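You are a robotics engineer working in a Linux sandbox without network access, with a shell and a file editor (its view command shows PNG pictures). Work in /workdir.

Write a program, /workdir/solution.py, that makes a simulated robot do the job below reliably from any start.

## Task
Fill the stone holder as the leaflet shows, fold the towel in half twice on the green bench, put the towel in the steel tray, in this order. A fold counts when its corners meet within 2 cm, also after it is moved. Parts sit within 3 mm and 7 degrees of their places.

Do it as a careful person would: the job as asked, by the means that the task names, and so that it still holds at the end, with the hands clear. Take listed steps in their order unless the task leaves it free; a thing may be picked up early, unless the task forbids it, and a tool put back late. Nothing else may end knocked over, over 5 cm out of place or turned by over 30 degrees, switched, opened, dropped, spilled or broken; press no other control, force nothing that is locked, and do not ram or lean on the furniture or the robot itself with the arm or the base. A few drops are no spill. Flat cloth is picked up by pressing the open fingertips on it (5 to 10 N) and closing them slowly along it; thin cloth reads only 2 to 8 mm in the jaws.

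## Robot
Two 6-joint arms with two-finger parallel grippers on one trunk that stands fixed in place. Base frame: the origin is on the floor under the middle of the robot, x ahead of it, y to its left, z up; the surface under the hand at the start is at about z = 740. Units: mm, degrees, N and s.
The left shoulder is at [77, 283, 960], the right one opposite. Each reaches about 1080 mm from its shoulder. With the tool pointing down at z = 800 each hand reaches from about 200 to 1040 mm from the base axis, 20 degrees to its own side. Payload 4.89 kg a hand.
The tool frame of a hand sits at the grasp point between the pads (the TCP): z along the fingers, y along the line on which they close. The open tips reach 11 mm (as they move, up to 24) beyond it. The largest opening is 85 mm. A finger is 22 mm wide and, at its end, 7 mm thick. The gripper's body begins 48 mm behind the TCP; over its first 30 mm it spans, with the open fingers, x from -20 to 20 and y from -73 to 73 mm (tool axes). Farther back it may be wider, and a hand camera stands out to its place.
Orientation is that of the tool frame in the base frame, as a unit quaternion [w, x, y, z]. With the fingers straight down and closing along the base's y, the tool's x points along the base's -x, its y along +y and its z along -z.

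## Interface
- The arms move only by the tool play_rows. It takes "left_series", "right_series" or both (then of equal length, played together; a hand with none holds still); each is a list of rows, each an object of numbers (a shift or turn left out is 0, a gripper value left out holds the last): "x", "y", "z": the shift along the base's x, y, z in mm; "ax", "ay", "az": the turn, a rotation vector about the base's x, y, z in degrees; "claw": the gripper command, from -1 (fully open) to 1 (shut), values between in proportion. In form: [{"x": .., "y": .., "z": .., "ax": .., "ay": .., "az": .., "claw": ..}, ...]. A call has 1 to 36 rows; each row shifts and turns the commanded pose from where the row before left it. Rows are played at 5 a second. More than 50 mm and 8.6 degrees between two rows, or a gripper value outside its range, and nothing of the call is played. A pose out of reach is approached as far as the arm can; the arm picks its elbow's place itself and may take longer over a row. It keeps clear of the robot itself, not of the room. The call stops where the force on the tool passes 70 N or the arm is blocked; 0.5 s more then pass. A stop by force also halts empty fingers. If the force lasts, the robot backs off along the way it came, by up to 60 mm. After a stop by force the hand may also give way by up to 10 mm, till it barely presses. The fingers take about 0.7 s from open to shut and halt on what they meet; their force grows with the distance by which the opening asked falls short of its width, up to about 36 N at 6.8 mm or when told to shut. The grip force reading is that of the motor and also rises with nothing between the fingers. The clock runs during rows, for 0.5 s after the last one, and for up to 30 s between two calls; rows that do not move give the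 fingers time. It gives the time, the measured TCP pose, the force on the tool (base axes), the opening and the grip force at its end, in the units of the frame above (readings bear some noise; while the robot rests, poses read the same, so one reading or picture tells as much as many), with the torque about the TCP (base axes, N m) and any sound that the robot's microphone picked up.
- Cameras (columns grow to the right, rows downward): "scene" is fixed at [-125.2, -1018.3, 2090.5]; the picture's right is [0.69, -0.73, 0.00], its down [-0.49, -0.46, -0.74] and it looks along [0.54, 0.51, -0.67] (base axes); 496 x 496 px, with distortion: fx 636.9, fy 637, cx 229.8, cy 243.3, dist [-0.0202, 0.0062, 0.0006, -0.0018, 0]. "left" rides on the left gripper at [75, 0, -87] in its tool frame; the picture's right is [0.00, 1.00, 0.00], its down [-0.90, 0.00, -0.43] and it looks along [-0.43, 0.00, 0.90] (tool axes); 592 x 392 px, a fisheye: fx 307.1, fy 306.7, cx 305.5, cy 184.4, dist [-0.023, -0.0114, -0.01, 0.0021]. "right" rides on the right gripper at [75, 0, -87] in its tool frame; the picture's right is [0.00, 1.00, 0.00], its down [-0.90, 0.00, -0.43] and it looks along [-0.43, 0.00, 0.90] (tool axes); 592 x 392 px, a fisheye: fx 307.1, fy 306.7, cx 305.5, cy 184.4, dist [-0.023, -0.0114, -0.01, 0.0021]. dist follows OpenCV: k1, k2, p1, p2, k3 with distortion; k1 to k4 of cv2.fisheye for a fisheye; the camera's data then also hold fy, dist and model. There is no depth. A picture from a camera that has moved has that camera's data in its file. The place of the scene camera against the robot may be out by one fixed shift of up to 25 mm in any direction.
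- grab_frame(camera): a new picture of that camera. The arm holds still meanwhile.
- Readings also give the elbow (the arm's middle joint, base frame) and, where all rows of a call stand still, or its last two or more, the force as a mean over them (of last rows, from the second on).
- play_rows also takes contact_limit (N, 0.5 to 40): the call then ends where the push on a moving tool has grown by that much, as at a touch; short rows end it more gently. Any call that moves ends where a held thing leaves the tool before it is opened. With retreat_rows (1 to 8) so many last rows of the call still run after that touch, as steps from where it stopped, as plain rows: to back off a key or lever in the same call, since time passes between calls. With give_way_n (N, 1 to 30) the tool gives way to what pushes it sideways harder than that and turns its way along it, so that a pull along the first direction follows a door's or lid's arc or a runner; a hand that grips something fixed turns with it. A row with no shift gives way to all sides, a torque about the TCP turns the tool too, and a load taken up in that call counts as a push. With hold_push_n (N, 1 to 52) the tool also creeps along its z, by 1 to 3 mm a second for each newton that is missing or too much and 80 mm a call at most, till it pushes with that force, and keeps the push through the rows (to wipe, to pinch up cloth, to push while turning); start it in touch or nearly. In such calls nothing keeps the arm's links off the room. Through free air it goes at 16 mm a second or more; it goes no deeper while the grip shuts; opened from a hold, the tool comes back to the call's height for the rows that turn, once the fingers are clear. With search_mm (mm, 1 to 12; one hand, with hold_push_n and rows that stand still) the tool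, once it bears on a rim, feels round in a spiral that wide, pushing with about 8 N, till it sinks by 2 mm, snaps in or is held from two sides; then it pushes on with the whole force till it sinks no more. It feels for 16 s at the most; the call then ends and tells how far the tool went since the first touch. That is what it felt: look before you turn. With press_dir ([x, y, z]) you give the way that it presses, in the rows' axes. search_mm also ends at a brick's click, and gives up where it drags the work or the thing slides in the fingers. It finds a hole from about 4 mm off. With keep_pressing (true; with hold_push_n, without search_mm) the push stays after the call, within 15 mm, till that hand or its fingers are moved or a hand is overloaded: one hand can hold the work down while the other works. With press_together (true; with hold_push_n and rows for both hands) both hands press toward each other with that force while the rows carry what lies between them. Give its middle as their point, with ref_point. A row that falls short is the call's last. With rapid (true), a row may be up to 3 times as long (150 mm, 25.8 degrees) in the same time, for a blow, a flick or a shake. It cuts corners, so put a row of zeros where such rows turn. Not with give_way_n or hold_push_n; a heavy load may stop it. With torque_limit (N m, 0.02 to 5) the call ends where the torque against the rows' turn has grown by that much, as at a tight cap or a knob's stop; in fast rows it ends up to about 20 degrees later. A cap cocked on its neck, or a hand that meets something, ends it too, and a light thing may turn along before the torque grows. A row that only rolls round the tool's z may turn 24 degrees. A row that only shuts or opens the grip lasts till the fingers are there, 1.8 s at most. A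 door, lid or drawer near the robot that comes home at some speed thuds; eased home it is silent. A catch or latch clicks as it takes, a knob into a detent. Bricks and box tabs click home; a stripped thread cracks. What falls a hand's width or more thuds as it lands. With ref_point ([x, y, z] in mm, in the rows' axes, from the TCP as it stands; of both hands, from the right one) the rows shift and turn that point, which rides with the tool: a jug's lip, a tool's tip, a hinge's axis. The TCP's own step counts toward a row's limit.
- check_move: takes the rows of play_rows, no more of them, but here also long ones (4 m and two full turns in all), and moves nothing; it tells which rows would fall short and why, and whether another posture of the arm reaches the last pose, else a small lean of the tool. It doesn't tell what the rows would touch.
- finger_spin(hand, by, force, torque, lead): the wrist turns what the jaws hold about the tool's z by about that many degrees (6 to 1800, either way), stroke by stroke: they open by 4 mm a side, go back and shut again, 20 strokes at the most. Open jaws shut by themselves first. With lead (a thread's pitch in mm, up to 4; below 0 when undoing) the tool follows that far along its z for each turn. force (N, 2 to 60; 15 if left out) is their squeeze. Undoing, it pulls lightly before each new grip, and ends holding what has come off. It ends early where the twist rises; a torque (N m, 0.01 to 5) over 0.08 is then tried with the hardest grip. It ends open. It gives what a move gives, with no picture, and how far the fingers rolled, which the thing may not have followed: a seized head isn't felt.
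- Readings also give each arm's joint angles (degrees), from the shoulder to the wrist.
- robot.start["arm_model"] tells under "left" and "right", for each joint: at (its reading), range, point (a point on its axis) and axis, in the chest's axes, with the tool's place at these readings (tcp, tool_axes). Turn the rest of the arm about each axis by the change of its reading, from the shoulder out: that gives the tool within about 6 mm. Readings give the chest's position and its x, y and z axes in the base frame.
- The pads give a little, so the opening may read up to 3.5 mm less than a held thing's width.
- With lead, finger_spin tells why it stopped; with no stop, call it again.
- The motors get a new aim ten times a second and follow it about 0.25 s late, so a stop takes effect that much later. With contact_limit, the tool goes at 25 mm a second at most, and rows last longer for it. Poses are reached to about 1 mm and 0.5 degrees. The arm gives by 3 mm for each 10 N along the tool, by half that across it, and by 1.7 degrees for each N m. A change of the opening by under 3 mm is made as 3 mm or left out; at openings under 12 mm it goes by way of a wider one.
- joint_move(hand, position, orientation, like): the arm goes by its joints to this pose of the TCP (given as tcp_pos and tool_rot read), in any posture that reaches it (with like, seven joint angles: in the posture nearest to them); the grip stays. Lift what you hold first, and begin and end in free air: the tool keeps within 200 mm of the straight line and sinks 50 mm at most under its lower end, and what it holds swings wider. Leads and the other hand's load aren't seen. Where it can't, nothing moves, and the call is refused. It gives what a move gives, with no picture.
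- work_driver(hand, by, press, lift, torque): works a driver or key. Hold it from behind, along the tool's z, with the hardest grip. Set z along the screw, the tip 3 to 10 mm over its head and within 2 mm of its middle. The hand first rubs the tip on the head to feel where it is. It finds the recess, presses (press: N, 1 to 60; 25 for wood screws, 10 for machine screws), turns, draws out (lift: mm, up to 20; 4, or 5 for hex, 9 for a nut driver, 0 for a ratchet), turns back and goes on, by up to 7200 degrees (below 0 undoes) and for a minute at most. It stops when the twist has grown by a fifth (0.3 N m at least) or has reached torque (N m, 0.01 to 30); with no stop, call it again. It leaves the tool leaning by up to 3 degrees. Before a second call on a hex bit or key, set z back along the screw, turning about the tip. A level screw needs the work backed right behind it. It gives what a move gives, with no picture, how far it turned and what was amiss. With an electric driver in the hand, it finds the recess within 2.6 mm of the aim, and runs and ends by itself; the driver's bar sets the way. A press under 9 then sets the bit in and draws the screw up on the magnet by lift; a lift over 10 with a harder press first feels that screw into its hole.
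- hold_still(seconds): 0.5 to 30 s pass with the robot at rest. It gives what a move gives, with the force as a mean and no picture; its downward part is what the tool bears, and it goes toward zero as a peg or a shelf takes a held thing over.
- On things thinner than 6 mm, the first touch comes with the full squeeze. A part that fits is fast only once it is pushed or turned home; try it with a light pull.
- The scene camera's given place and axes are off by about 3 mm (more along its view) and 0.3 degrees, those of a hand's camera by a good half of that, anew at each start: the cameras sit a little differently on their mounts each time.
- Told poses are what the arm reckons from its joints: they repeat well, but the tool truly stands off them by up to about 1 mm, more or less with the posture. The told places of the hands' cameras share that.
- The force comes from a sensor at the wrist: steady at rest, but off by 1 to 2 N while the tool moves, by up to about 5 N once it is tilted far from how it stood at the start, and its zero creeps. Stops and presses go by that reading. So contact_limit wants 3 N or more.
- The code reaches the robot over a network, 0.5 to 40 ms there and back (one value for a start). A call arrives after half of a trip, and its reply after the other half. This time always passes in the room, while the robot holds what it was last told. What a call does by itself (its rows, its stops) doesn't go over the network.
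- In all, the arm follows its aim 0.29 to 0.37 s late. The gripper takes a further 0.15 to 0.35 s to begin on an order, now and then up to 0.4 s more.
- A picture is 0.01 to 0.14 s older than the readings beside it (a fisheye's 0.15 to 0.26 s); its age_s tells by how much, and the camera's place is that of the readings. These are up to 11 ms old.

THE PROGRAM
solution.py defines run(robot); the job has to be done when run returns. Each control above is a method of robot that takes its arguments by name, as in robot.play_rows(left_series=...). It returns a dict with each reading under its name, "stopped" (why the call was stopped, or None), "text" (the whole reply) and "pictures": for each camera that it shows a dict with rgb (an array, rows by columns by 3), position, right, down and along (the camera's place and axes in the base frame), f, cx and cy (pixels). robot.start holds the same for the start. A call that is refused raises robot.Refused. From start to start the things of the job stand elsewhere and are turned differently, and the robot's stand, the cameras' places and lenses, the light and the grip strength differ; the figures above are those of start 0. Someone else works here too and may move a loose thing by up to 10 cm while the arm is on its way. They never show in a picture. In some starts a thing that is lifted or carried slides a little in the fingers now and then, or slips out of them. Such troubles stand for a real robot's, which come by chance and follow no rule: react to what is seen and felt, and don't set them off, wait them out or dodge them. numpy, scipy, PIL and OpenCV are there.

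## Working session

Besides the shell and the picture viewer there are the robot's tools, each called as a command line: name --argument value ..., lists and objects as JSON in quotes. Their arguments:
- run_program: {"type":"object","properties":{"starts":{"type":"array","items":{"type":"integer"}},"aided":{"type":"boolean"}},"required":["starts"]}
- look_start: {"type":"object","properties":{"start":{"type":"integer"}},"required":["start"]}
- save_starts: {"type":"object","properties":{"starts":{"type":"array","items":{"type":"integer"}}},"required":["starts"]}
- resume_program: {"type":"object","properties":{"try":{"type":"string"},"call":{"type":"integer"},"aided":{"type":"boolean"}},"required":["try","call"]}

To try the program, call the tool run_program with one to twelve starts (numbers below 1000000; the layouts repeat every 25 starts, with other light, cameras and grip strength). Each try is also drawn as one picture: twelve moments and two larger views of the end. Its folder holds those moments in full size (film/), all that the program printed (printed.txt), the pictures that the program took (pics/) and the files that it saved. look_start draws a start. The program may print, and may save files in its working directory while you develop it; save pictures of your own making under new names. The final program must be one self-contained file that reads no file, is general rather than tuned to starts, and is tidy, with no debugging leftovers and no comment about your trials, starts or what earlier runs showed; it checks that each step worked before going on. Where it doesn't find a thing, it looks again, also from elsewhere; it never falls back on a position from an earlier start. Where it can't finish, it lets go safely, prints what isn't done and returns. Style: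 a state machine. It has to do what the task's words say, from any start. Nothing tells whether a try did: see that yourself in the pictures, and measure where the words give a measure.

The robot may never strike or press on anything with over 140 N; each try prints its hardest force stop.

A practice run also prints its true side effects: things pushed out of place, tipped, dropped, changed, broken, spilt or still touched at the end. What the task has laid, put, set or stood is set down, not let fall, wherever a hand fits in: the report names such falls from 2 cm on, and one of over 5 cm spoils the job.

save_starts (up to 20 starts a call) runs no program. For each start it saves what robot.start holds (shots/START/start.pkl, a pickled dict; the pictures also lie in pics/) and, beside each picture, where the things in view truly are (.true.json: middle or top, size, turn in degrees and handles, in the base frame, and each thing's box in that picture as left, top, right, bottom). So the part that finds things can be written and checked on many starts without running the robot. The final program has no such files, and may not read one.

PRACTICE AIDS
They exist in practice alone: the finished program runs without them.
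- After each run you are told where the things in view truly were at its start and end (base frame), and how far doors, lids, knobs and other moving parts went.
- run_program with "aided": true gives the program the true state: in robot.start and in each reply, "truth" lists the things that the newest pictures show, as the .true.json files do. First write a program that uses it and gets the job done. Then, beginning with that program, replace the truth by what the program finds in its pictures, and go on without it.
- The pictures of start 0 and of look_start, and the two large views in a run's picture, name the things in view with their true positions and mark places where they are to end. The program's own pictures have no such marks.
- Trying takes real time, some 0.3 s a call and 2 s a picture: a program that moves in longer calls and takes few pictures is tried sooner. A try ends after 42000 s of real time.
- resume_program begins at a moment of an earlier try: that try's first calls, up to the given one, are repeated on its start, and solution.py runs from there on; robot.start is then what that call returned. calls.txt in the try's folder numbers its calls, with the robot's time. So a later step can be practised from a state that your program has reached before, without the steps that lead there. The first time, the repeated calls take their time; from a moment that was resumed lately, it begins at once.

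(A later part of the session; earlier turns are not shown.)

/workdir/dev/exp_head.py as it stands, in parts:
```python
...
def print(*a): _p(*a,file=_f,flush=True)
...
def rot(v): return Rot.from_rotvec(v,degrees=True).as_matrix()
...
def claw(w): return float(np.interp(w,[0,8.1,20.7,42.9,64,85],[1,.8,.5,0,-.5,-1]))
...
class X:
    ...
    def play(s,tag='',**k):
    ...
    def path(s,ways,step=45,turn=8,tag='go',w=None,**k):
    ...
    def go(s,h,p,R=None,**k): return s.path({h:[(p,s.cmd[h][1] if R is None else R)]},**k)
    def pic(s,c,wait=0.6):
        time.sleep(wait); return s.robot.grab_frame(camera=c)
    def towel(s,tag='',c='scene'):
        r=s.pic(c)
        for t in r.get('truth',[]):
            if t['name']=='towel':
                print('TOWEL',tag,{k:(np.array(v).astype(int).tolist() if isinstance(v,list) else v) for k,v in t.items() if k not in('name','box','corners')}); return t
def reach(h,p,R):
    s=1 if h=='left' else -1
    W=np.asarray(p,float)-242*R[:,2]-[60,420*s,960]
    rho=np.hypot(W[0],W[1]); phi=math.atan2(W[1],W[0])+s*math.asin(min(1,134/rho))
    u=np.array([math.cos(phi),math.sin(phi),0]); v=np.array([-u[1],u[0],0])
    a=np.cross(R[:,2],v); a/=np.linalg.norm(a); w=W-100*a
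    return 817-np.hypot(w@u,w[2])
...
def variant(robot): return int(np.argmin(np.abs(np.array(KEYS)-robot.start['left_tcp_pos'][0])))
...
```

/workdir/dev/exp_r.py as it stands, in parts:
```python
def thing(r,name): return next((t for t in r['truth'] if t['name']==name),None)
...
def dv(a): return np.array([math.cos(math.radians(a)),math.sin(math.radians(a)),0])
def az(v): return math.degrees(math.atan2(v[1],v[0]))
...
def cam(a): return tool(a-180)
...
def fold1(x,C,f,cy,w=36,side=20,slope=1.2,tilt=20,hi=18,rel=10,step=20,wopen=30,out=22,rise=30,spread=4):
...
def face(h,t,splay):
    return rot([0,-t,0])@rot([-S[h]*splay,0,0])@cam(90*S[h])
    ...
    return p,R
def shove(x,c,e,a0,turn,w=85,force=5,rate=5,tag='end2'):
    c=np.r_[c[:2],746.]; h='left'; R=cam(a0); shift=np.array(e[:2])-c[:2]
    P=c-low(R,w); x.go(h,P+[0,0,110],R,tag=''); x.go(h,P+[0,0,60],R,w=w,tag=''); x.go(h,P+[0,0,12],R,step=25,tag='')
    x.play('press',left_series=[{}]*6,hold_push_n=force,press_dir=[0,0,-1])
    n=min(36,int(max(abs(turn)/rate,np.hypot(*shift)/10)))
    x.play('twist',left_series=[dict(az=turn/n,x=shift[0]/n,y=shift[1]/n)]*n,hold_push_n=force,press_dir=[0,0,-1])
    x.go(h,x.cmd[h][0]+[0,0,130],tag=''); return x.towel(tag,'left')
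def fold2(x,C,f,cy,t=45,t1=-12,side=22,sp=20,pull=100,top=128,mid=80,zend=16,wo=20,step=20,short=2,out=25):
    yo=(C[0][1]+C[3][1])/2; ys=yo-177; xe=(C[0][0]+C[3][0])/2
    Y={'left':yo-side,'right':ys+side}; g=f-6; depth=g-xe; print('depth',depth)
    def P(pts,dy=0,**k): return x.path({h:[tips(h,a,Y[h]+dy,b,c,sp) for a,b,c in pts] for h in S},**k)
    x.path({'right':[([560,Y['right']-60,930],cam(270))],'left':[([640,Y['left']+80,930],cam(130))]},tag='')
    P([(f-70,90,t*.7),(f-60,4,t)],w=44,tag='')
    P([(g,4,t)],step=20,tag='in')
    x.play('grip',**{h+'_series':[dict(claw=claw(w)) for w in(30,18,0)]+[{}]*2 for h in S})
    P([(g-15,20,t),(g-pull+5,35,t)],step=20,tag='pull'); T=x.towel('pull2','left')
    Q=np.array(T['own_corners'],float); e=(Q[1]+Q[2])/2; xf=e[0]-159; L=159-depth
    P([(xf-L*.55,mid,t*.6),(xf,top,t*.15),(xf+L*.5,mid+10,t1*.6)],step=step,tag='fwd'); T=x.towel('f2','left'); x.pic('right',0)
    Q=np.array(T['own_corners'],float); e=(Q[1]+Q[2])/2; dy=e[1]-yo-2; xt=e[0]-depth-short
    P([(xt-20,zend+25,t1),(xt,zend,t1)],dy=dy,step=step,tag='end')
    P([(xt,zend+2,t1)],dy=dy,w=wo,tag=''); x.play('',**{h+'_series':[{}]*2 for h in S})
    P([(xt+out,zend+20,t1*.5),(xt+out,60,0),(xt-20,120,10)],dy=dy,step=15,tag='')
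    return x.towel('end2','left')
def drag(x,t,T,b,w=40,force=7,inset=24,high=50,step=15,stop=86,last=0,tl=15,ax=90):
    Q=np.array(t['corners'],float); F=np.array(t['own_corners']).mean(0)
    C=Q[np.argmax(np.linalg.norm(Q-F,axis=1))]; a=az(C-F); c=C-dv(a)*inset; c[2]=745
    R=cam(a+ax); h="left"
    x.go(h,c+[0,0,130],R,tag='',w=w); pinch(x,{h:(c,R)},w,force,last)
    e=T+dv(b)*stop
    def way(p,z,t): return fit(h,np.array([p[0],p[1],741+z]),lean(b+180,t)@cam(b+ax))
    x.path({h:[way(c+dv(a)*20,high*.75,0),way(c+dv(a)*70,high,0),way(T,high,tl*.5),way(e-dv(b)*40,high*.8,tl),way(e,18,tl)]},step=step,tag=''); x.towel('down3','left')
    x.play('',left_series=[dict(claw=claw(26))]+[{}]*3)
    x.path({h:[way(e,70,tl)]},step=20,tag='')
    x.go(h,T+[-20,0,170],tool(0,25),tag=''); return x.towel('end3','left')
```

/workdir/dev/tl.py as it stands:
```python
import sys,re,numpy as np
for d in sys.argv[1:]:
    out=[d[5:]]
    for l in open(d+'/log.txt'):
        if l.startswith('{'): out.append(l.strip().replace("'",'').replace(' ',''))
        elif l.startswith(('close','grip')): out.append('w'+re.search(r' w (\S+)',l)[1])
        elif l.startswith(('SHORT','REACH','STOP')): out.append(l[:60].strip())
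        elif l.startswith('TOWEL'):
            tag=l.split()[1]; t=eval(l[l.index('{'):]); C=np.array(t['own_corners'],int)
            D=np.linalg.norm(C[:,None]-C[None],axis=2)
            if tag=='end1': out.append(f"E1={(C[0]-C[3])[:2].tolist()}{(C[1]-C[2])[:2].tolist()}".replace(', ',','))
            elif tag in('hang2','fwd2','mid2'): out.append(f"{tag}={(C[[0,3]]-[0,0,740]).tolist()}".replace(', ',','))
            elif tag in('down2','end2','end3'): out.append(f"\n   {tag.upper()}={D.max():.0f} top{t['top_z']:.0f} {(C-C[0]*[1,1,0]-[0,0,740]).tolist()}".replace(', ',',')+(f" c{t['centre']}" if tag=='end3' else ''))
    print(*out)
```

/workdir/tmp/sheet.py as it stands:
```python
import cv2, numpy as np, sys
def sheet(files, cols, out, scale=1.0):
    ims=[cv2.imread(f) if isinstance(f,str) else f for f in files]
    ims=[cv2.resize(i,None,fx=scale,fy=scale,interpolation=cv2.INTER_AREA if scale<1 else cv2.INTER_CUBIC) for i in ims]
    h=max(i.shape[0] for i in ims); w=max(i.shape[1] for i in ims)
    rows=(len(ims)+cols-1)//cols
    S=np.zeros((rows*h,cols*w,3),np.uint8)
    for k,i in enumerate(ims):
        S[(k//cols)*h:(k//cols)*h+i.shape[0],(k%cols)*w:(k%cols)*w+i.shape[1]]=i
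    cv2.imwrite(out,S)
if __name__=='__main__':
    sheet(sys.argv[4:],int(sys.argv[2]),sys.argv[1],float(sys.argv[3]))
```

View /workdir/tmp/a.png

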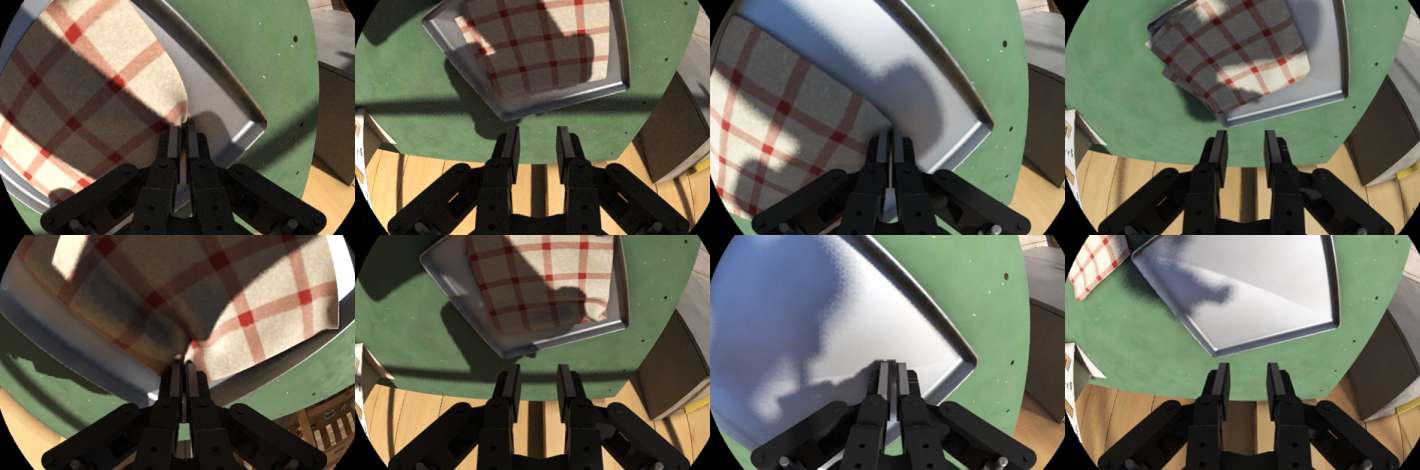

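```bash
cd /workdir; for s in 6 81; do grep "^depth\|^TOWEL end1\|^TOWEL pull2\|^TOWEL f2\|^end \|^grip\|^in " runs/026_start$s/log.txt | sed 's/.lies_open.*//; s/, /,/g' | cut -c1-150; grep -m1 "^TOWEL end2" runs/026_start$s/log.txt | sed 's/, /,/g' | cut -c1-150; done;  python3 tmp/sheet.py tmp/a.png 3 0.8 $(ls runs/026_start81/pics/*.png | tail -9 | head -6)
```

```text
TOWEL end1 {'centre': [789,131,742],'top_z': 748.0,'own_corners': [[872,292,741],[873,-26,741],[874,-30,743],[874,288,744]],
TOWEL end1 {'centre': [772,107,741],'top_z': 746.0,'own_corners': [[621,206,741],[936,177,741],[940,178,743],[625,207,744]],
depth 11.0
in l [617.4 192.  758.1] [ 20.4 -50.4 -91.8] w 43.5 g 0.1 F [2.0,-0.1,0.2]  t 51.1
in r [617.8  44.2 757.3] [-20.  -50.   92.1] w 43.2 g 0.1 F [1.8,0.8,1.0]  t 51.1
grip l [613.4 192.1 758.2] [ 19.8 -50.  -91.8] w 3.6 g 43.1 F [-10.4,0.5,0.0]  t 58.7
grip r [615.6  44.2 757. ] [-19.9 -50.1  92. ] w 9.6 g 41.8 F [-2.2,0.0,0.9]  t 58.7
TOWEL pull2 {'centre': [671,107,748],'top_z': 787.0,'own_corners': [[531,205,781],[833,180,741],[837,180,743],[533,206,781]],
TOWEL f2 {'centre': [738,107,763],'top_z': 847.0,'own_corners': [[750,205,840],[833,180,741],[837,180,743],[751,207,838]],
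end l [825.8 164.4 777.4] [-24.3  -6.1 -86.6] w 2.4 g 42.7 F [0.0,0.3,2.2]  t 67.5
end r [825.6  15.7 776.3] [24.8 -6.2 86.6] w 9.3 g 40.6 F [0.1,0.1,-0.1]  t 67.5
TOWEL end2 {'centre': [764,94,744],'top_z': 761.0,'own_corners': [[847,177,744],[830,181,741],[834,182,743],[848,177,741]],'lies_open': 0.27}
TOWEL end1 {'centre': [789,131,742],'top_z': 749.0,'own_corners': [[873,292,741],[873,-26,741],[874,-30,743],[875,288,743]],
TOWEL end1 {'centre': [771,108,741],'top_z': 747.0,'own_corners': [[625,214,741],[938,170,741],[941,170,743],[629,216,744]],
depth 7.0
in l [618.1 201.5 757.7] [ 20.3 -50.  -91.9] w 43.2 g 0.1 F [-1.1,-0.3,1.6]  t 48.0
in r [616.9  51.7 757.1] [-20.  -50.6  91.9] w 43.2 g 0.1 F [-0.7,-2.1,-1.5]  t 48.0
grip l [613.5 201.2 758.3] [ 20.1 -50.1 -91.7] w 3.2 g 36.9 F [-12.5,0.4,3.7]  t 51.3
grip r [612.7  52.2 757.7] [-19.4 -50.   92. ] w 8.3 g 26.3 F [-11.4,0.0,-0.9]  t 51.3
TOWEL pull2 {'centre': [665,109,748],'top_z': 786.0,'own_corners': [[531,214,779],[830,174,742],[832,176,743],[530,213,782]],
TOWEL f2 {'centre': [735,109,764],'top_z': 844.0,'own_corners': [[748,214,838],[830,174,741],[832,176,743],[749,213,839]],
end l [826.9 159.  776.9] [-25.   -5.7 -86.8] w 2.4 g 36.6 F [-1.2,-0.9,4.9]  t 60.5
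end r [826.4   9.5 778. ] [25.4 -6.6 86.4] w 3.6 g 36.8 F [-1.1,2.4,5.8]  t 60.5
TOWEL end2 {'centre': [774,86,744],'top_z': 760.0,'own_corners': [[851,170,746],[830,173,741],[831,176,743],[871,167,741]],'lies_open': 0.28}
```

View /workdir/tmp/a.png

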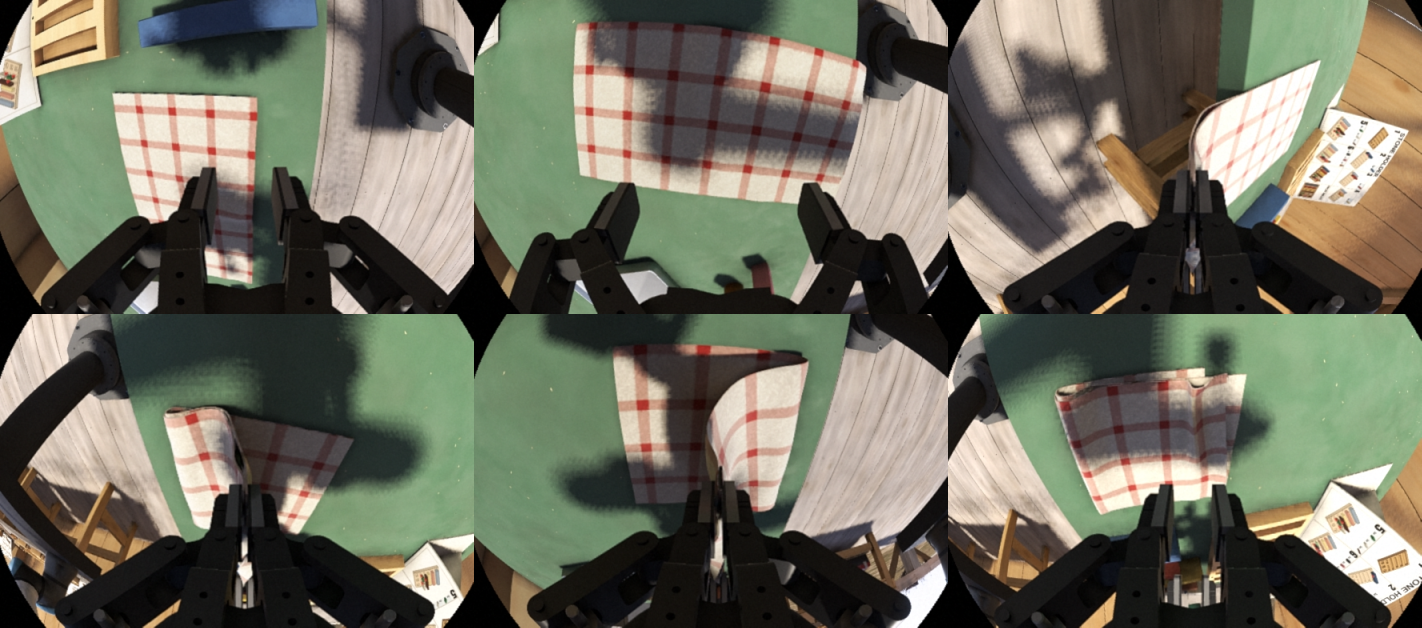

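```bash
cd /workdir
sed -n '9,16p' runs/026_start6/calls.txt | xargs
cat > tmp/run.py <<'E'
def run(robot):
    x=X(robot); x.go('right',[560,-150,950],cam(250),tag=''); t=x.towel('s','left')
    def rep(t):
        C=np.array(t['own_corners'],float); Q=np.array(t['corners'],float)
        print('R az',round(az(C[1]+C[2]-C[0]-C[3]),1),'len',np.linalg.norm(C[1]-C[0]).round(),'rect',np.linalg.norm(Q-np.roll(Q,1,0),axis=1)[:2].round(),'c',Q.mean(0)[:2].round(),'E',(C[0]-C[3])[:2],(C[1]-C[2])[:2]); return az(C[1]+C[2]-C[0]-C[3])
    a=rep(t)
    for F,turn,w in[(10,90,85),(16,-90,85),(6,90,70),(10,-90,70),(10,90,85),(10,-6,85)]:
        print('R',F,turn,w); c=np.mean(t['corners'],0); t=shove(x,c,[790,125],a+270,turn,w=w,force=F,tag='s'); a=rep(t)
E
cat dev/exp_head.py dev/exp_r.py tmp/run.py > solution.py; python3 dev/mock.py
```

```text
9 24.9 s play_rows 10 26.7 s play_rows 11 27.3 s grab_frame 12 29.1 s play_rows 13 32.1 s play_rows 14 33.8 s play_rows 15 34.9 s play_rows 16 36.7 s play_rows
mock ok t=69
```

resume_program --try "026_start6" --call 10 --aided true

```text
start 6: the program ran to its end; ended at 95 s after 44 calls; force stops 0; side effects: none; picture: runs/027_start6/film.png
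truly, at the start (base frame, mm): coarse water stone middle [720.0, -101.0, 765.0], turned -85.0 degrees; medium water stone middle [722.0, -172.0, 765.0], turned -106.0 degrees; fine water stone middle [773.0, -241.0, 765.0], turned -79.0 degrees; leather strop middle [753.0, -305.0, 763.0], turned -100.0 degrees; long slip stone middle [829.0, -379.0, 762.0], turned 56.0 degrees; short slip stone middle [682.0, -367.0, 762.0], turned -128.0 degrees; rubbing stone middle [699.0, 555.0, 767.0], turned 157.0 degrees; polishing bar middle [706.0, 342.0, 770.0], turned 109.0 degrees; honing oil flask middle [745.0, 397.0, 790.0], turned 76.0 degrees; towel middle [855.0, 130.0, 742.0], its own corners [[678.0, 286.0, 741.0], [678.0, -26.0, 741.0], [1033.0, -25.0, 741.0], [1033.0, 286.0, 742.0]], 96% lying open; green bench top [985.0, 130.0, 740.0], turned -90.0 degrees; cloth tray top [934.0, 474.0, 744.0], turned -68.0 degrees
truly, at the end (base frame, mm): coarse water stone middle [720.0, -101.0, 765.0], turned -85.0 degrees; medium water stone middle [722.0, -172.0, 765.0], turned -106.0 degrees; fine water stone middle [773.0, -241.0, 765.0], turned -79.0 degrees; leather strop middle [753.0, -305.0, 763.0], turned -100.0 degrees; long slip stone middle [829.0, -379.0, 762.0], turned 56.0 degrees; short slip stone middle [682.0, -367.0, 762.0], turned -128.0 degrees; rubbing stone middle [699.0, 555.0, 767.0], turned 157.0 degrees; polishing bar middle [706.0, 342.0, 770.0], turned 109.0 degrees; honing oil flask middle [745.0, 397.0, 790.0], turned 76.0 degrees; towel middle [795.0, 138.0, 745.0], its own corners [[662.0, 214.0, 741.0], [918.0, 213.0, 741.0], [921.0, 213.0, 743.0], [666.0, 217.0, 743.0]], 38% lying open; green bench top [985.0, 130.0, 740.0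], turned -90.0 degrees; steel tray middle [934.0, 474.0, 751.0], turned -68.0 degrees
```

```bash
cd /workdir; grep "^R \|^twist\|^SHORT" runs/027*/log.txt | cut -c1-130;  python3 tmp/sheet.py tmp/a.png 3 0.7 $(ls runs/027_start6/pics/*.png | tail -6)
```

```text
R az -89.9 len 318.0 rect [175. 310.] c [785. 131.] E [-2.  4.] [-1.  4.]
R 10 90 85
twist l [790.7 124.1 750.7] [-0.4 -0.1 89.8] w 87.3 g 4.3 F [0.2, 0.0, 9.4]  t 40.8
R az -4.0 len 311.0 rect [176. 307.] c [790. 125.] E [-4. -2.] [-4. -1.]
R 16 -90 85
twist l [791.6 124.4 740.6] [ 0.  -0.6 -3.9] w 87.9 g 0.1 F [0.5, 1.4, 13.1]  t 51.5
R az -75.4 len 263.0 rect [176. 255.] c [790. 124.] E [-4.  3.] [-2.  3.]
R 6 90 70
twist l [789.2 124.5 757.3] [-1.000e-01  1.000e-01  1.042e+02] w 70.8 g 2.2 F [-0.2, 0.0, 6.1]  t 62.7
R az 4.5 len 269.0 rect [273. 176.] c [790. 122.] E [-4. -3.] [-4. -1.]
R 10 -90 70
twist l [790.6 125.3 756.9] [-0.2  0.1  5. ] w 71.1 g 2.9 F [0.4, -0.8, 9.5]  t 73.8
R az -78.3 len 271.0 rect [176. 242.] c [788. 124.] E [-4.  3.] [-2.  3.]
R 10 90 85
twist l [790.7 124.2 748.8] [ -0.4   0.  101.5] w 87.6 g 3.2 F [-0.5, -0.6, 8.6]  t 85.0
R az 3.0 len 261.0 rect [265. 177.] c [792. 118.] E [-4. -3.] [-4.  0.]
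R 10 -6 85
twist l [791.1 124.2 751.8] [-0.4 -0.1 87.1] w 86.1 g 1.8 F [0.9, -3.0, 10.4]  t 92.7
R az -0.6 len 256.0 rect [259. 175.] c [791. 126.] E [-4. -3.] [-3.  0.]
```

View /workdir/tmp/a.png

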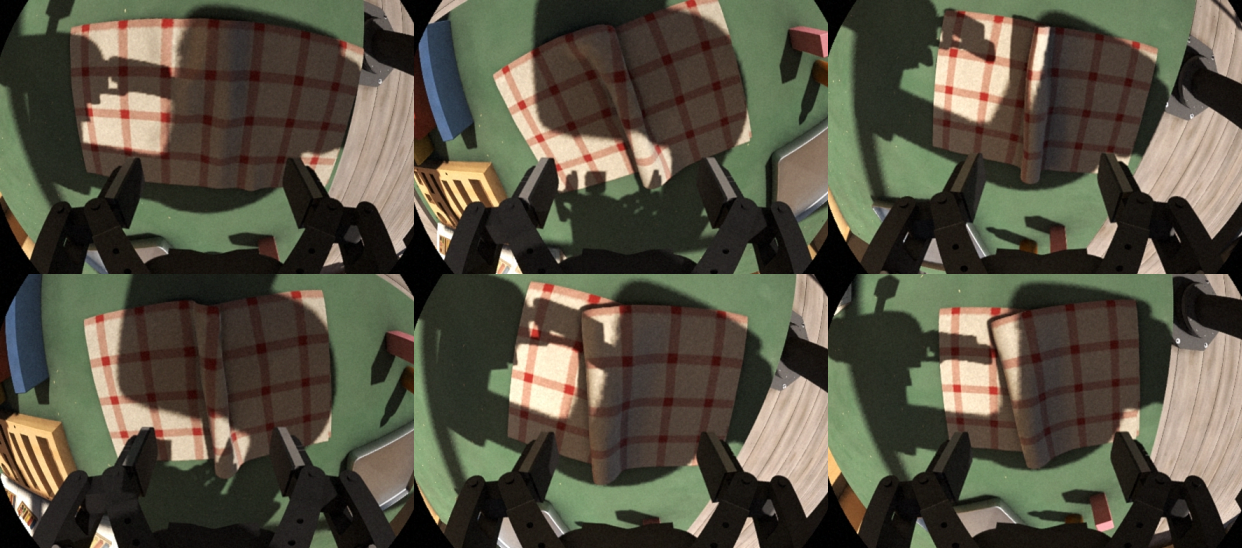

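```bash
cd /workdir
python3 - <<'E'
s=open('dev/exp_r.py').read()
a=s.index('def fold2('); b=s.index('def drag(')
s=s[:a]+'''def fold2(x,C,f,cy,t=45,t1=-12,side=22,sp=20,pull=100,top=128,mid=80,zend=16,wo=20,step=20,short=3,out=25,lat=0):
    N=(C[0]+C[3])/2; F=(C[1]+C[2])/2; N[2]=F[2]=0; psi=az(F-N); u=dv(psi); v=dv(psi-90)
    Y={'left':side,'right':177-side}; dep={h:(f-7-(N+v*Y[h])[0])/u[0] for h in S}; D=np.mean(list(dep.values())); print('depth',dep,psi)
    def one(h,s,z,t,l,flat):
        R=rot([0,0,psi])@face(h,t,sp); d=u if flat else u*math.sin(math.radians(t))-UP*math.cos(math.radians(t))
        p=N+u*s+v*(Y[h]+l)+UP*(740+z)+d*(dep[h]-D)-24*R[:,2]
        if reach(h,p,R)<15: print('REACH',h,p.round(),round(reach(h,p,R)))
        return p,R
    def P(pts,l=0,flat=False,**k): return x.path({h:[one(h,a,b,c,l,flat) for a,b,c in pts] for h in S},**k)
    x.path({'right':[([560,N[1]-215,930],cam(270))],'left':[([640,N[1]+60,930],cam(130))]},tag='')
    P([(D-65,90,t*.7),(D-55,7,t)],w=44,tag='',flat=True)
    P([(D,7,t)],step=20,tag='in',flat=True)
    x.play('grip',**{h+'_series':[dict(claw=claw(w),x=.01) for w in(34,24,14,0)]+[{}]*3 for h in S})
    P([(D-15,22,t),(D-pull+5,35,t)],step=20,tag='pull'); T=x.towel('pull2','left')
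    Q=np.array(T['own_corners'],float); e=(Q[1]+Q[2])/2-N; xf=e@u-159; L=159-D
    P([(xf-L*.55,mid,t*.6),(xf,top,t*.15),(xf+L*.5,mid+10,t1*.6)],l=e@v,step=step,tag='fwd'); T=x.towel('f2','left'); x.pic('right',0)
    Q=np.array(T['own_corners'],float); e=(Q[1]+Q[2])/2-N; l=e@v+lat; xt=e@u-D-short
    P([(xt-20,zend+25,t1),(xt,zend,t1)],l=l,step=step,tag='end')
    P([(xt,zend+2,t1)],l=l,w=wo,tag=''); x.play('',**{h+'_series':[{}]*2 for h in S})
    P([(xt+out,zend+20,t1*.5),(xt+out,60,0),(xt-20,120,10)],l=l,step=15,tag='')
    return x.towel('end2','left')
'''+s[b:]
s=s.replace("w=85,force=5,rate=5","w=70,force=5,rate=5").replace("dict(az=turn/n,","dict(az=turn*1.09/n,")
open('dev/exp_r.py','w').write(s)
E
cat > tmp/run.py <<'E'
def run(robot):
    x=X(robot); t=x.towel('start'); C=np.array(t['own_corners']); f,cy=640,130; tray=thing(robot.start,'cloth tray')
    v=[dict(),dict(high=58,w=30,inset=17),dict(ax=180,inset=20,w=30),dict(high=70)][variant(robot)%4]
    print(v); t=fold1(x,C,f,cy); C=np.array(t['own_corners'],float)
    x.go('right',[560,-150,950],cam(250),tag='')
    c=np.mean(t['corners'],0); t=shove(x,c,[f+159-28,cy-30],180,90,tag='end1'); C=np.array(t['own_corners'],float)
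    t=fold2(x,C,f,cy); x.go('right',[560,-200,950],cam(200),tag='')
    T=np.array(tray['top']); b=tray['yaw']+135; c=np.mean(t['corners'],0); F=np.mean(t['own_corners'],0)
    t=shove(x,c,T-dv(b)*295,245,(b-az(c-F)+90)%360-450,rate=6)
    drag(x,t,T,b,**v)
E
cat dev/exp_head.py dev/exp_r.py tmp/run.py > solution.py; python3 dev/mock.py 2>&1 | tail -2
```

```text
(no output)
```

```bash
cd /workdir; sed 's/C=np.array(t\[.own_corners.\],float)$/C=np.array([[621,206,741],[936,200,741],[940,200,743],[625,207,744.]])/' solution.py > tmp/s.py; cp solution.py tmp/keep.py; cp tmp/s.py solution.py; timeout 20 python3 dev/mock.py; cp tmp/keep.py solution.py
```

```text
Traceback (most recent call last):
  File "/workdir/dev/mock.py", line 25, in <module>
    os.chdir('/workdir/tmp'); R=Robot(); runpy.run_path('/workdir/solution.py')['run'](R); sys.stdout.write(f"mock ok t={R.r['time']:.0f}\n")
                                         ~~~~~~~~~~~~~~~~~~~~~~~~~~~~~~~~~~~~~~~~~~~~~^^^
  File "/workdir/solution.py", line 165, in run
    t=shove(x,c,T-dv(b)*295,245,(b-az(c-F)+90)%360-450,rate=6)
  File "/workdir/solution.py", line 123, in shove
    x.play('twist',left_series=[dict(az=turn*1.09/n,x=shift[0]/n,y=shift[1]/n)]*n,hold_push_n=force,press_dir=[0,0,-1])
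    ~~~~~~^^^^^^^^^^^^^^^^^^^^^^^^^^^^^^^^^^^^^^^^^^^^^^^^^^^^^^^^^^^^^^^^^^^^^^^^^^^^^^^^^^^^^^^^^^^^^^^^^^^^^^^^^^^^^
  File "/workdir/solution.py", line 22, in play
    s.r=s.robot.play_rows(**k)
        ~~~~~~~~~~~~~~~~~^^^^^
  File "/workdir/dev/mock.py", line 19, in play_rows
    assert np.linalg.norm(d)<=50 and np.linalg.norm(v)<=8.6 and abs(w.get('claw',0))<=1,w
           ^^^^^^^^^^^^^^^^^^^^^^^^^^^^^^^^^^^^^^^^^^^^^^^^^^^^^^^^^^^^^^^^^^^^^^^^^^^^
AssertionError: {'az': -8.87138888888889, 'x': np.float64(-1.0212689695648831), 'y': np.float64(2.0055852286536133)}
```

run_program --starts '[6,31,56,81]' --aided true

```text
start 6: the program ran to its end; ended at 117 s after 52 calls; force stops 0; side effects: none; picture: runs/028_start6/film.png
truly, at the start (base frame, mm): coarse water stone middle [720.0, -101.0, 765.0], turned -85.0 degrees; medium water stone middle [722.0, -172.0, 765.0], turned -106.0 degrees; fine water stone middle [773.0, -241.0, 765.0], turned -79.0 degrees; leather strop middle [753.0, -305.0, 763.0], turned -100.0 degrees; long slip stone middle [829.0, -379.0, 762.0], turned 56.0 degrees; short slip stone middle [682.0, -367.0, 762.0], turned -128.0 degrees; rubbing stone middle [699.0, 555.0, 767.0], turned 157.0 degrees; polishing bar middle [706.0, 342.0, 770.0], turned 109.0 degrees; honing oil flask middle [745.0, 397.0, 790.0], turned 76.0 degrees; towel middle [855.0, 130.0, 742.0], its own corners [[678.0, 286.0, 741.0], [678.0, -26.0, 741.0], [1033.0, -25.0, 741.0], [1033.0, 286.0, 742.0]], 96% lying open; green bench top [985.0, 130.0, 740.0], turned -90.0 degrees; cloth tray top [934.0, 474.0, 744.0], turned -68.0 degrees
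truly, at the end (base frame, mm): coarse water stone middle [720.0, -101.0, 765.0], turned -85.0 degrees; medium water stone middle [722.0, -172.0, 765.0], turned -106.0 degrees; fine water stone middle [773.0, -241.0, 765.0], turned -79.0 degrees; leather strop middle [753.0, -305.0, 763.0], turned -100.0 degrees; long slip stone middle [829.0, -379.0, 762.0], turned 56.0 degrees; short slip stone middle [682.0, -367.0, 762.0], turned -128.0 degrees; rubbing stone middle [699.0, 555.0, 767.0], turned 157.0 degrees; polishing bar middle [706.0, 342.0, 770.0], turned 109.0 degrees; honing oil flask middle [745.0, 397.0, 790.0], turned 76.0 degrees; towel middle [935.0, 465.0, 748.0], its own corners [[902.0, 374.0, 750.0], [904.0, 342.0, 745.0], [902.0, 342.0, 747.0], [895.0, 368.0, 749.0]], 28% lying open; green bench top [985.0, 130.0, 740.0], turned -90.0 degrees; cloth tray top [934.0, 474.0, 744.0], turned -68.0 degrees; steel tray middle [934.0, 474.0, 751.0], turned -68.0 degrees

start 31: the program ran to its end; ended at 112 s after 52 calls; force stops 0; side effects: none; picture: runs/028_start31/film.png
truly, at the start (base frame, mm): coarse water stone middle [720.0, -101.0, 765.0], turned -85.0 degrees; medium water stone middle [722.0, -172.0, 765.0], turned -106.0 degrees; fine water stone middle [773.0, -241.0, 765.0], turned -79.0 degrees; leather strop middle [753.0, -305.0, 763.0], turned -100.0 degrees; long slip stone middle [829.0, -379.0, 762.0], turned 56.0 degrees; short slip stone middle [682.0, -367.0, 762.0], turned -128.0 degrees; rubbing stone middle [699.0, 555.0, 767.0], turned 157.0 degrees; polishing bar middle [706.0, 342.0, 770.0], turned 109.0 degrees; honing oil flask middle [745.0, 397.0, 790.0], turned 76.0 degrees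; towel middle [855.0, 130.0, 742.0], its own corners [[678.0, 286.0, 741.0], [678.0, -26.0, 741.0], [1033.0, -25.0, 741.0], [1033.0, 286.0, 742.0]], 96% lying open; green bench top [985.0, 130.0, 740.0], turned -90.0 degrees; cloth tray top [934.0, 474.0, 744.0], turned -68.0 degrees; steel tray middle [934.0, 474.0, 751.0], turned -68.0 degrees
truly, at the end (base frame, mm): coarse water stone middle [720.0, -101.0, 765.0], turned -85.0 degrees; medium water stone middle [722.0, -172.0, 765.0], turned -106.0 degrees; fine water stone middle [773.0, -241.0, 765.0], turned -79.0 degrees; leather strop middle [753.0, -305.0, 763.0], turned -100.0 degrees; long slip stone middle [829.0, -379.0, 762.0], turned 56.0 degrees; short slip stone middle [682.0, -367.0, 762.0], turned -128.0 degrees; rubbing stone middle [699.0, 555.0, 767.0], turned 157.0 degrees; polishing bar middle [706.0, 342.0, 770.0], turned 109.0 degrees; honing oil flask middle [745.0, 397.0, 790.0], turned 76.0 degrees; towel middle [925.0, 455.0, 747.0], its own corners [[885.0, 356.0, 750.0], [885.0, 343.0, 745.0], [883.0, 342.0, 747.0], [881.0, 353.0, 748.0]], 27% lying open; green bench top [985.0, 130.0, 740.0], turned -90.0 degrees; cloth tray top [934.0, 474.0, 744.0], turned -68.0 degrees; steel tray middle [934.0, 474.0, 751.0], turned -68.0 degrees

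start 56: the program ran to its end; ended at 126 s after 52 calls; force stops 0; side effects: none; picture: runs/028_start56/film.png
truly, at the start (base frame, mm): coarse water stone middle [720.0, -101.0, 765.0], turned -85.0 degrees; medium water stone middle [722.0, -172.0, 765.0], turned -106.0 degrees; fine water stone middle [773.0, -241.0, 765.0], turned -79.0 degrees; leather strop middle [753.0, -305.0, 763.0], turned -100.0 degrees; long slip stone middle [829.0, -379.0, 762.0], turned 56.0 degrees; short slip stone middle [682.0, -367.0, 762.0], turned -128.0 degrees; rubbing stone middle [699.0, 555.0, 767.0], turned 157.0 degrees; polishing bar middle [706.0, 342.0, 770.0], turned 109.0 degrees; honing oil flask middle [745.0, 397.0, 790.0], turned 76.0 degrees; towel middle [855.0, 130.0, 742.0], its own corners [[678.0, 286.0, 741.0], [678.0, -26.0, 741.0], [1033.0, -25.0, 741.0], [1033.0, 286.0, 742.0]], 96% lying open; green bench top [985.0, 130.0, 740.0], turned -90.0 degrees; cloth tray top [934.0, 474.0, 744.0], turned -68.0 degrees
truly, at the end (base frame, mm): coarse water stone middle [720.0, -101.0, 765.0], turned -85.0 degrees; medium water stone middle [722.0, -172.0, 765.0], turned -106.0 degrees; fine water stone middle [773.0, -241.0, 765.0], turned -79.0 degrees; leather strop middle [753.0, -305.0, 763.0], turned -100.0 degrees; long slip stone middle [829.0, -379.0, 762.0], turned 56.0 degrees; short slip stone middle [682.0, -367.0, 762.0], turned -128.0 degrees; rubbing stone middle [699.0, 555.0, 767.0], turned 157.0 degrees; polishing bar middle [706.0, 342.0, 770.0], turned 109.0 degrees; honing oil flask middle [745.0, 397.0, 790.0], turned 76.0 degrees; towel middle [921.0, 471.0, 748.0], its own corners [[872.0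, 374.0, 754.0], [872.0, 365.0, 745.0], [869.0, 365.0, 746.0], [867.0, 371.0, 748.0]], 26% lying open; green bench top [985.0, 130.0, 740.0], turned -90.0 degrees; cloth tray top [934.0, 474.0, 744.0], turned -68.0 degrees; steel tray middle [934.0, 474.0, 751.0], turned -68.0 degrees

start 81: the program ran to its end; ended at 118 s after 52 calls; force stops 0; side effects: none; picture: runs/028_start81/film.png
truly, at the start (base frame, mm): coarse water stone middle [720.0, -101.0, 765.0], turned -85.0 degrees; medium water stone middle [722.0, -172.0, 765.0], turned -106.0 degrees; fine water stone middle [773.0, -241.0, 765.0], turned -79.0 degrees; leather strop middle [753.0, -305.0, 763.0], turned -100.0 degrees; long slip stone middle [829.0, -379.0, 762.0], turned 56.0 degrees; short slip stone middle [682.0, -367.0, 762.0], turned -128.0 degrees; rubbing stone middle [699.0, 555.0, 767.0], turned 157.0 degrees; polishing bar middle [706.0, 342.0, 770.0], turned 109.0 degrees; honing oil flask middle [745.0, 397.0, 790.0], turned 76.0 degrees; towel middle [855.0, 130.0, 742.0], its own corners [[678.0, 286.0, 741.0], [678.0, -26.0, 741.0], [1033.0, -25.0, 741.0], [1033.0, 286.0, 742.0]], 96% lying open; green bench top [985.0, 130.0, 740.0], turned -90.0 degrees; cloth tray top [934.0, 474.0, 744.0], turned -68.0 degrees
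truly, at the end (base frame, mm): coarse water stone middle [720.0, -101.0, 765.0], turned -85.0 degrees; medium water stone middle [722.0, -172.0, 765.0], turned -106.0 degrees; fine water stone middle [773.0, -241.0, 765.0], turned -79.0 degrees; leather strop middle [753.0, -305.0, 763.0], turned -100.0 degrees; long slip stone middle [829.0, -379.0, 762.0], turned 56.0 degrees; short slip stone middle [682.0, -367.0, 762.0], turned -128.0 degrees; rubbing stone middle [699.0, 555.0, 767.0], turned 157.0 degrees; polishing bar middle [706.0, 342.0, 770.0], turned 109.0 degrees; honing oil flask middle [745.0, 397.0, 790.0], turned 76.0 degrees; towel middle [933.0, 476.0, 747.0], its own corners [[881.0, 383.0, 753.0], [881.0, 370.0, 745.0], [876.0, 370.0, 746.0], [880.0, 378.0, 748.0]], 27% lying open; green bench top [985.0, 130.0, 740.0], turned -90.0 degrees; cloth tray top [934.0, 474.0, 744.0], turned -68.0 degrees; steel tray middle [934.0, 474.0, 751.0], turned -68.0 degrees
```

```bash
cd /workdir; python3 dev/tl.py runs/028*; grep -h "^depth\|^grip" runs/028*/log.txt | sed 's/np.float64//g; s/\.\([0-9]\)[0-9]*/.\1/g' | cut -c1-110;  python3 tmp/sheet.py tmp/a.png 4 0.6 $(for s in 6 31 56 81; do ls runs/028_start$s/pics/*.png | tail -2; done)
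```

```text
028_start31 {high:58,w:30,inset:17} w2.5 w2.5 E1=[-2,5][-1,5] E1=[-5,-2][-4,-1] w3.2 w4.0 
   END2=6 top758 [[0,0,6],[3,1,1],[5,2,3],[4,0,4]] 
   END2=6 top756 [[0,0,6],[-1,-2,1],[-3,-4,3],[-2,-1,4]] w1.5 
   END3=14 top759 [[0,0,10],[0,-13,5],[-2,-14,7],[-4,-3,8]] c[925, 455, 747]
028_start56 {ax:180,inset:20,w:30} w2.8 w2.4 E1=[-2,5][0,5] E1=[-4,-2][-4,-1] w8.8 w3.1 
   END2=11 top759 [[0,0,11],[-2,4,1],[2,4,3],[1,4,4]] 
   END2=11 top758 [[0,0,11],[2,-4,1],[-1,-4,3],[0,-3,4]] w3.1 
   END3=13 top766 [[0,0,14],[0,-9,5],[-3,-9,6],[-5,-3,8]] c[921, 471, 748]
028_start6 {} w2.4 w2.4 E1=[-2,4][-1,4] E1=[-4,-2][-3,0] w2.4 w3.3 
   END2=5 top756 [[0,0,6],[0,-1,1],[3,0,3],[1,1,4]] 
   END2=5 top756 [[0,0,6],[0,0,1],[-3,-1,3],[-1,-2,4]] w2.1 
   END3=32 top762 [[0,0,10],[2,-32,5],[0,-32,7],[-7,-6,9]] c[935, 465, 748]
028_start81 {high:70} w2.4 w2.4 E1=[-3,6][-1,6] E1=[-5,-3][-5,0] w8.8 w9.5 
   END2=12 top759 [[0,0,10],[4,5,1],[8,6,3],[2,5,4]] 
   END2=12 top757 [[0,0,10],[-3,-6,1],[-7,-7,3],[-2,-5,4]] w4.1 
   END3=16 top764 [[0,0,13],[0,-13,5],[-5,-13,6],[-1,-5,8]] c[933, 476, 747]
depth {'left': (16.4), 'right': (27.6)} -4.8
grip l [613.6 193.8 760. ] [ 18.4 -52.2 -96. ] w 3.2 g 27.6 F [-5.9, 2.0, -0.3]  t 55.5
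grip r [611.3  44.9 761.1] [-22.  -48.6  87.7] w 4.0 g 28.0 F [-10.0, -0.6, 3.6]  t 55.5
depth {'left': (22.9), 'right': (16.4)} 2.8
grip l [615.2 169.  759.2] [ 21.  -49.1 -89.2] w 8.8 g 30.8 F [-5.8, -0.6, -0.7]  t 62.8
grip r [613.6  21.8 759.5] [-18.7 -50.8  94.6] w 3.1 g 38.7 F [-8.2, -2.0, -0.3]  t 62.8
depth {'left': (21.4), 'right': (18.0)} 1.4
grip l [614.3 173.5 761.2] [ 20.7 -50.3 -90.6] w 2.4 g 42.5 F [-3.4, 1.0, 4.9]  t 60.7
grip r [613.5  25.5 759.8] [-19.5 -50.7  93.1] w 3.3 g 42.4 F [-8.3, -0.8, 3.0]  t 60.7
depth {'left': (22.2), 'right': (20.7)} 0.6
grip l [615.5 176.5 760.3] [ 20.4 -49.9 -91.2] w 8.8 g 29.8 F [-3.0, -0.7, 1.4]  t 55.2
grip r [615.   27.2 759. ] [-19.4 -50.4  92.5] w 9.5 g 35.5 F [-1.7, -1.6, -0.9]  t 55.2
```

View /workdir/tmp/a.png

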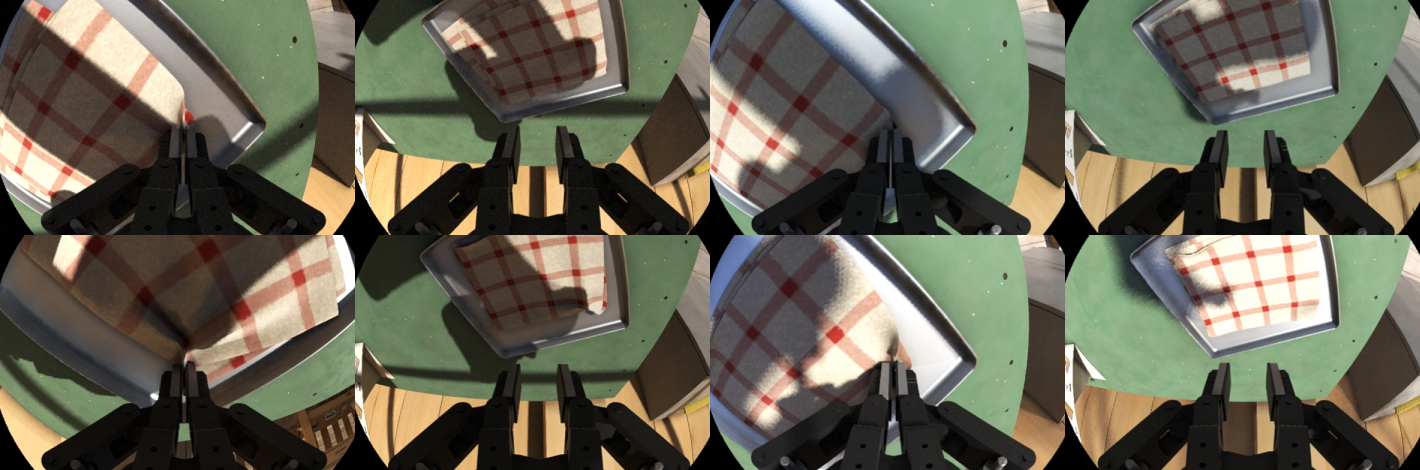

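```bash
cd /workdir
python3 - <<'E'
s=open('dev/exp_r.py').read()
s=s.replace("def drag(x,t,T,b,w=40,force=7,inset=24,","def drag(x,t,T,b,w=40,force=7,p=14,q=14,")
s=s.replace("c=C-dv(a)*inset; c[2]=745","c=C+p*dv(a+132)+q*dv(a-138); c[2]=745")
open('dev/exp_r.py','w').write(s)
E
cat > tmp/run.py <<'E'
def run(robot):
    x=X(robot); t=x.towel('end2','left'); T=np.array([934,474,744.]); b=67
    v=dict(ax=132,p=11,q=8,w=36,high=60,stop=92); print(v)
    drag(x,t,T,b,**v)
E
cat dev/exp_head.py dev/exp_r.py tmp/run.py > solution.py; timeout 20 python3 dev/mock.py; for s in 6 31 56 81; do grep grab runs/028_start$s/calls.txt | tail -3 | head -1; done
```

```text
mock ok t=30
41 95.1 s grab_frame
41 90.4 s grab_frame
41 97.7 s grab_frame
41 90.2 s grab_frame
```

resume_program --try "028_start6" --call 40 --aided true

```text
start 6: the program ran to its end; ended at 118 s after 12 calls; force stops 0; side effects: none; picture: runs/029_start6/film.png
truly, at the start (base frame, mm): coarse water stone middle [720.0, -101.0, 765.0], turned -85.0 degrees; medium water stone middle [722.0, -172.0, 765.0], turned -106.0 degrees; fine water stone middle [773.0, -241.0, 765.0], turned -79.0 degrees; leather strop middle [753.0, -305.0, 763.0], turned -100.0 degrees; long slip stone middle [829.0, -379.0, 762.0], turned 56.0 degrees; short slip stone middle [682.0, -367.0, 762.0], turned -128.0 degrees; rubbing stone middle [699.0, 555.0, 767.0], turned 157.0 degrees; polishing bar middle [706.0, 342.0, 770.0], turned 109.0 degrees; honing oil flask middle [745.0, 397.0, 790.0], turned 76.0 degrees; towel middle [855.0, 130.0, 742.0], its own corners [[678.0, 286.0, 741.0], [678.0, -26.0, 741.0], [1033.0, -25.0, 741.0], [1033.0, 286.0, 742.0]], 96% lying open; green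 bench top [985.0, 130.0, 740.0], turned -90.0 degrees; cloth tray top [934.0, 474.0, 744.0], turned -68.0 degrees
truly, at the end (base frame, mm): coarse water stone middle [720.0, -101.0, 765.0], turned -85.0 degrees; medium water stone middle [722.0, -172.0, 765.0], turned -106.0 degrees; fine water stone middle [773.0, -241.0, 765.0], turned -79.0 degrees; leather strop middle [753.0, -305.0, 763.0], turned -100.0 degrees; long slip stone middle [829.0, -379.0, 762.0], turned 56.0 degrees; short slip stone middle [682.0, -367.0, 762.0], turned -128.0 degrees; rubbing stone middle [699.0, 555.0, 767.0], turned 157.0 degrees; polishing bar middle [706.0, 342.0, 770.0], turned 109.0 degrees; honing oil flask middle [745.0, 397.0, 790.0], turned 76.0 degrees; towel middle [920.0, 467.0, 747.0], its own corners [[868.0, 369.0, 750.0], [865.0, 364.0, 745.0], [862.0, 364.0, 746.0], [863.0, 367.0, 748.0]], 26% lying open; green bench top [985.0, 130.0, 740.0], turned -90.0 degrees; cloth tray top [934.0, 474.0, 744.0], turned -68.0 degrees; steel tray middle [934.0, 474.0, 751.0], turned -68.0 degrees
```

resume_program --try "028_start31" --call 40 --aided true

```text
start 31: the program ran to its end; ended at 113 s after 12 calls; force stops 0; side effects: none; picture: runs/030_start31/film.png
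truly, at the start (base frame, mm): coarse water stone middle [720.0, -101.0, 765.0], turned -85.0 degrees; medium water stone middle [722.0, -172.0, 765.0], turned -106.0 degrees; fine water stone middle [773.0, -241.0, 765.0], turned -79.0 degrees; leather strop middle [753.0, -305.0, 763.0], turned -100.0 degrees; long slip stone middle [829.0, -379.0, 762.0], turned 56.0 degrees; short slip stone middle [682.0, -367.0, 762.0], turned -128.0 degrees; rubbing stone middle [699.0, 555.0, 767.0], turned 157.0 degrees; polishing bar middle [706.0, 342.0, 770.0], turned 109.0 degrees; honing oil flask middle [745.0, 397.0, 790.0], turned 76.0 degrees; towel middle [855.0, 130.0, 742.0], its own corners [[678.0, 286.0, 741.0], [678.0, -26.0, 741.0], [1033.0, -25.0, 741.0], [1033.0, 286.0, 742.0]], 96% lying open; green bench top [985.0, 130.0, 740.0], turned -90.0 degrees; cloth tray top [934.0, 474.0, 744.0], turned -68.0 degrees; steel tray middle [934.0, 474.0, 751.0], turned -68.0 degrees
truly, at the end (base frame, mm): coarse water stone middle [720.0, -101.0, 765.0], turned -85.0 degrees; medium water stone middle [722.0, -172.0, 765.0], turned -106.0 degrees; fine water stone middle [773.0, -241.0, 765.0], turned -79.0 degrees; leather strop middle [753.0, -305.0, 763.0], turned -100.0 degrees; long slip stone middle [829.0, -379.0, 762.0], turned 56.0 degrees; short slip stone middle [682.0, -367.0, 762.0], turned -128.0 degrees; rubbing stone middle [699.0, 555.0, 767.0], turned 157.0 degrees; polishing bar middle [706.0, 342.0, 770.0], turned 109.0 degrees; honing oil flask middle [745.0, 397.0, 790.0], turned 76.0 degrees; towel middle [921.0, 474.0, 748.0], its own corners [[872.0, 377.0, 750.0], [871.0, 369.0, 745.0], [868.0, 368.0, 747.0], [866.0, 375.0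, 748.0]], 26% lying open; green bench top [985.0, 130.0, 740.0], turned -90.0 degrees; cloth tray top [934.0, 474.0, 744.0], turned -68.0 degrees; steel tray middle [934.0, 474.0, 751.0], turned -68.0 degrees
```

```bash
cd /workdir; python3 dev/tl.py runs/029* runs/030*; python3 tmp/sheet.py tmp/a.png 4 0.6 $(for s in runs/029* runs/030*; do ls $s/pics/*.png | tail -2; done)
```

```text
029_start6 
   END2=5 top756 [[0,0,6],[0,0,1],[-3,-1,3],[-1,-2,4]] {ax:132,p:11,q:8,w:36,high:60,stop:92} w2.1 
   END3=9 top760 [[0,0,10],[-3,-5,5],[-6,-5,6],[-5,-2,8]] c[920, 467, 747]
030_start31 
   END2=6 top756 [[0,0,6],[-1,-2,1],[-3,-4,3],[-2,-1,4]] {ax:132,p:11,q:8,w:36,high:60,stop:92} w2.1 
   END3=10 top764 [[0,0,10],[-1,-8,5],[-4,-9,7],[-6,-2,8]] c[921, 474, 748]
```

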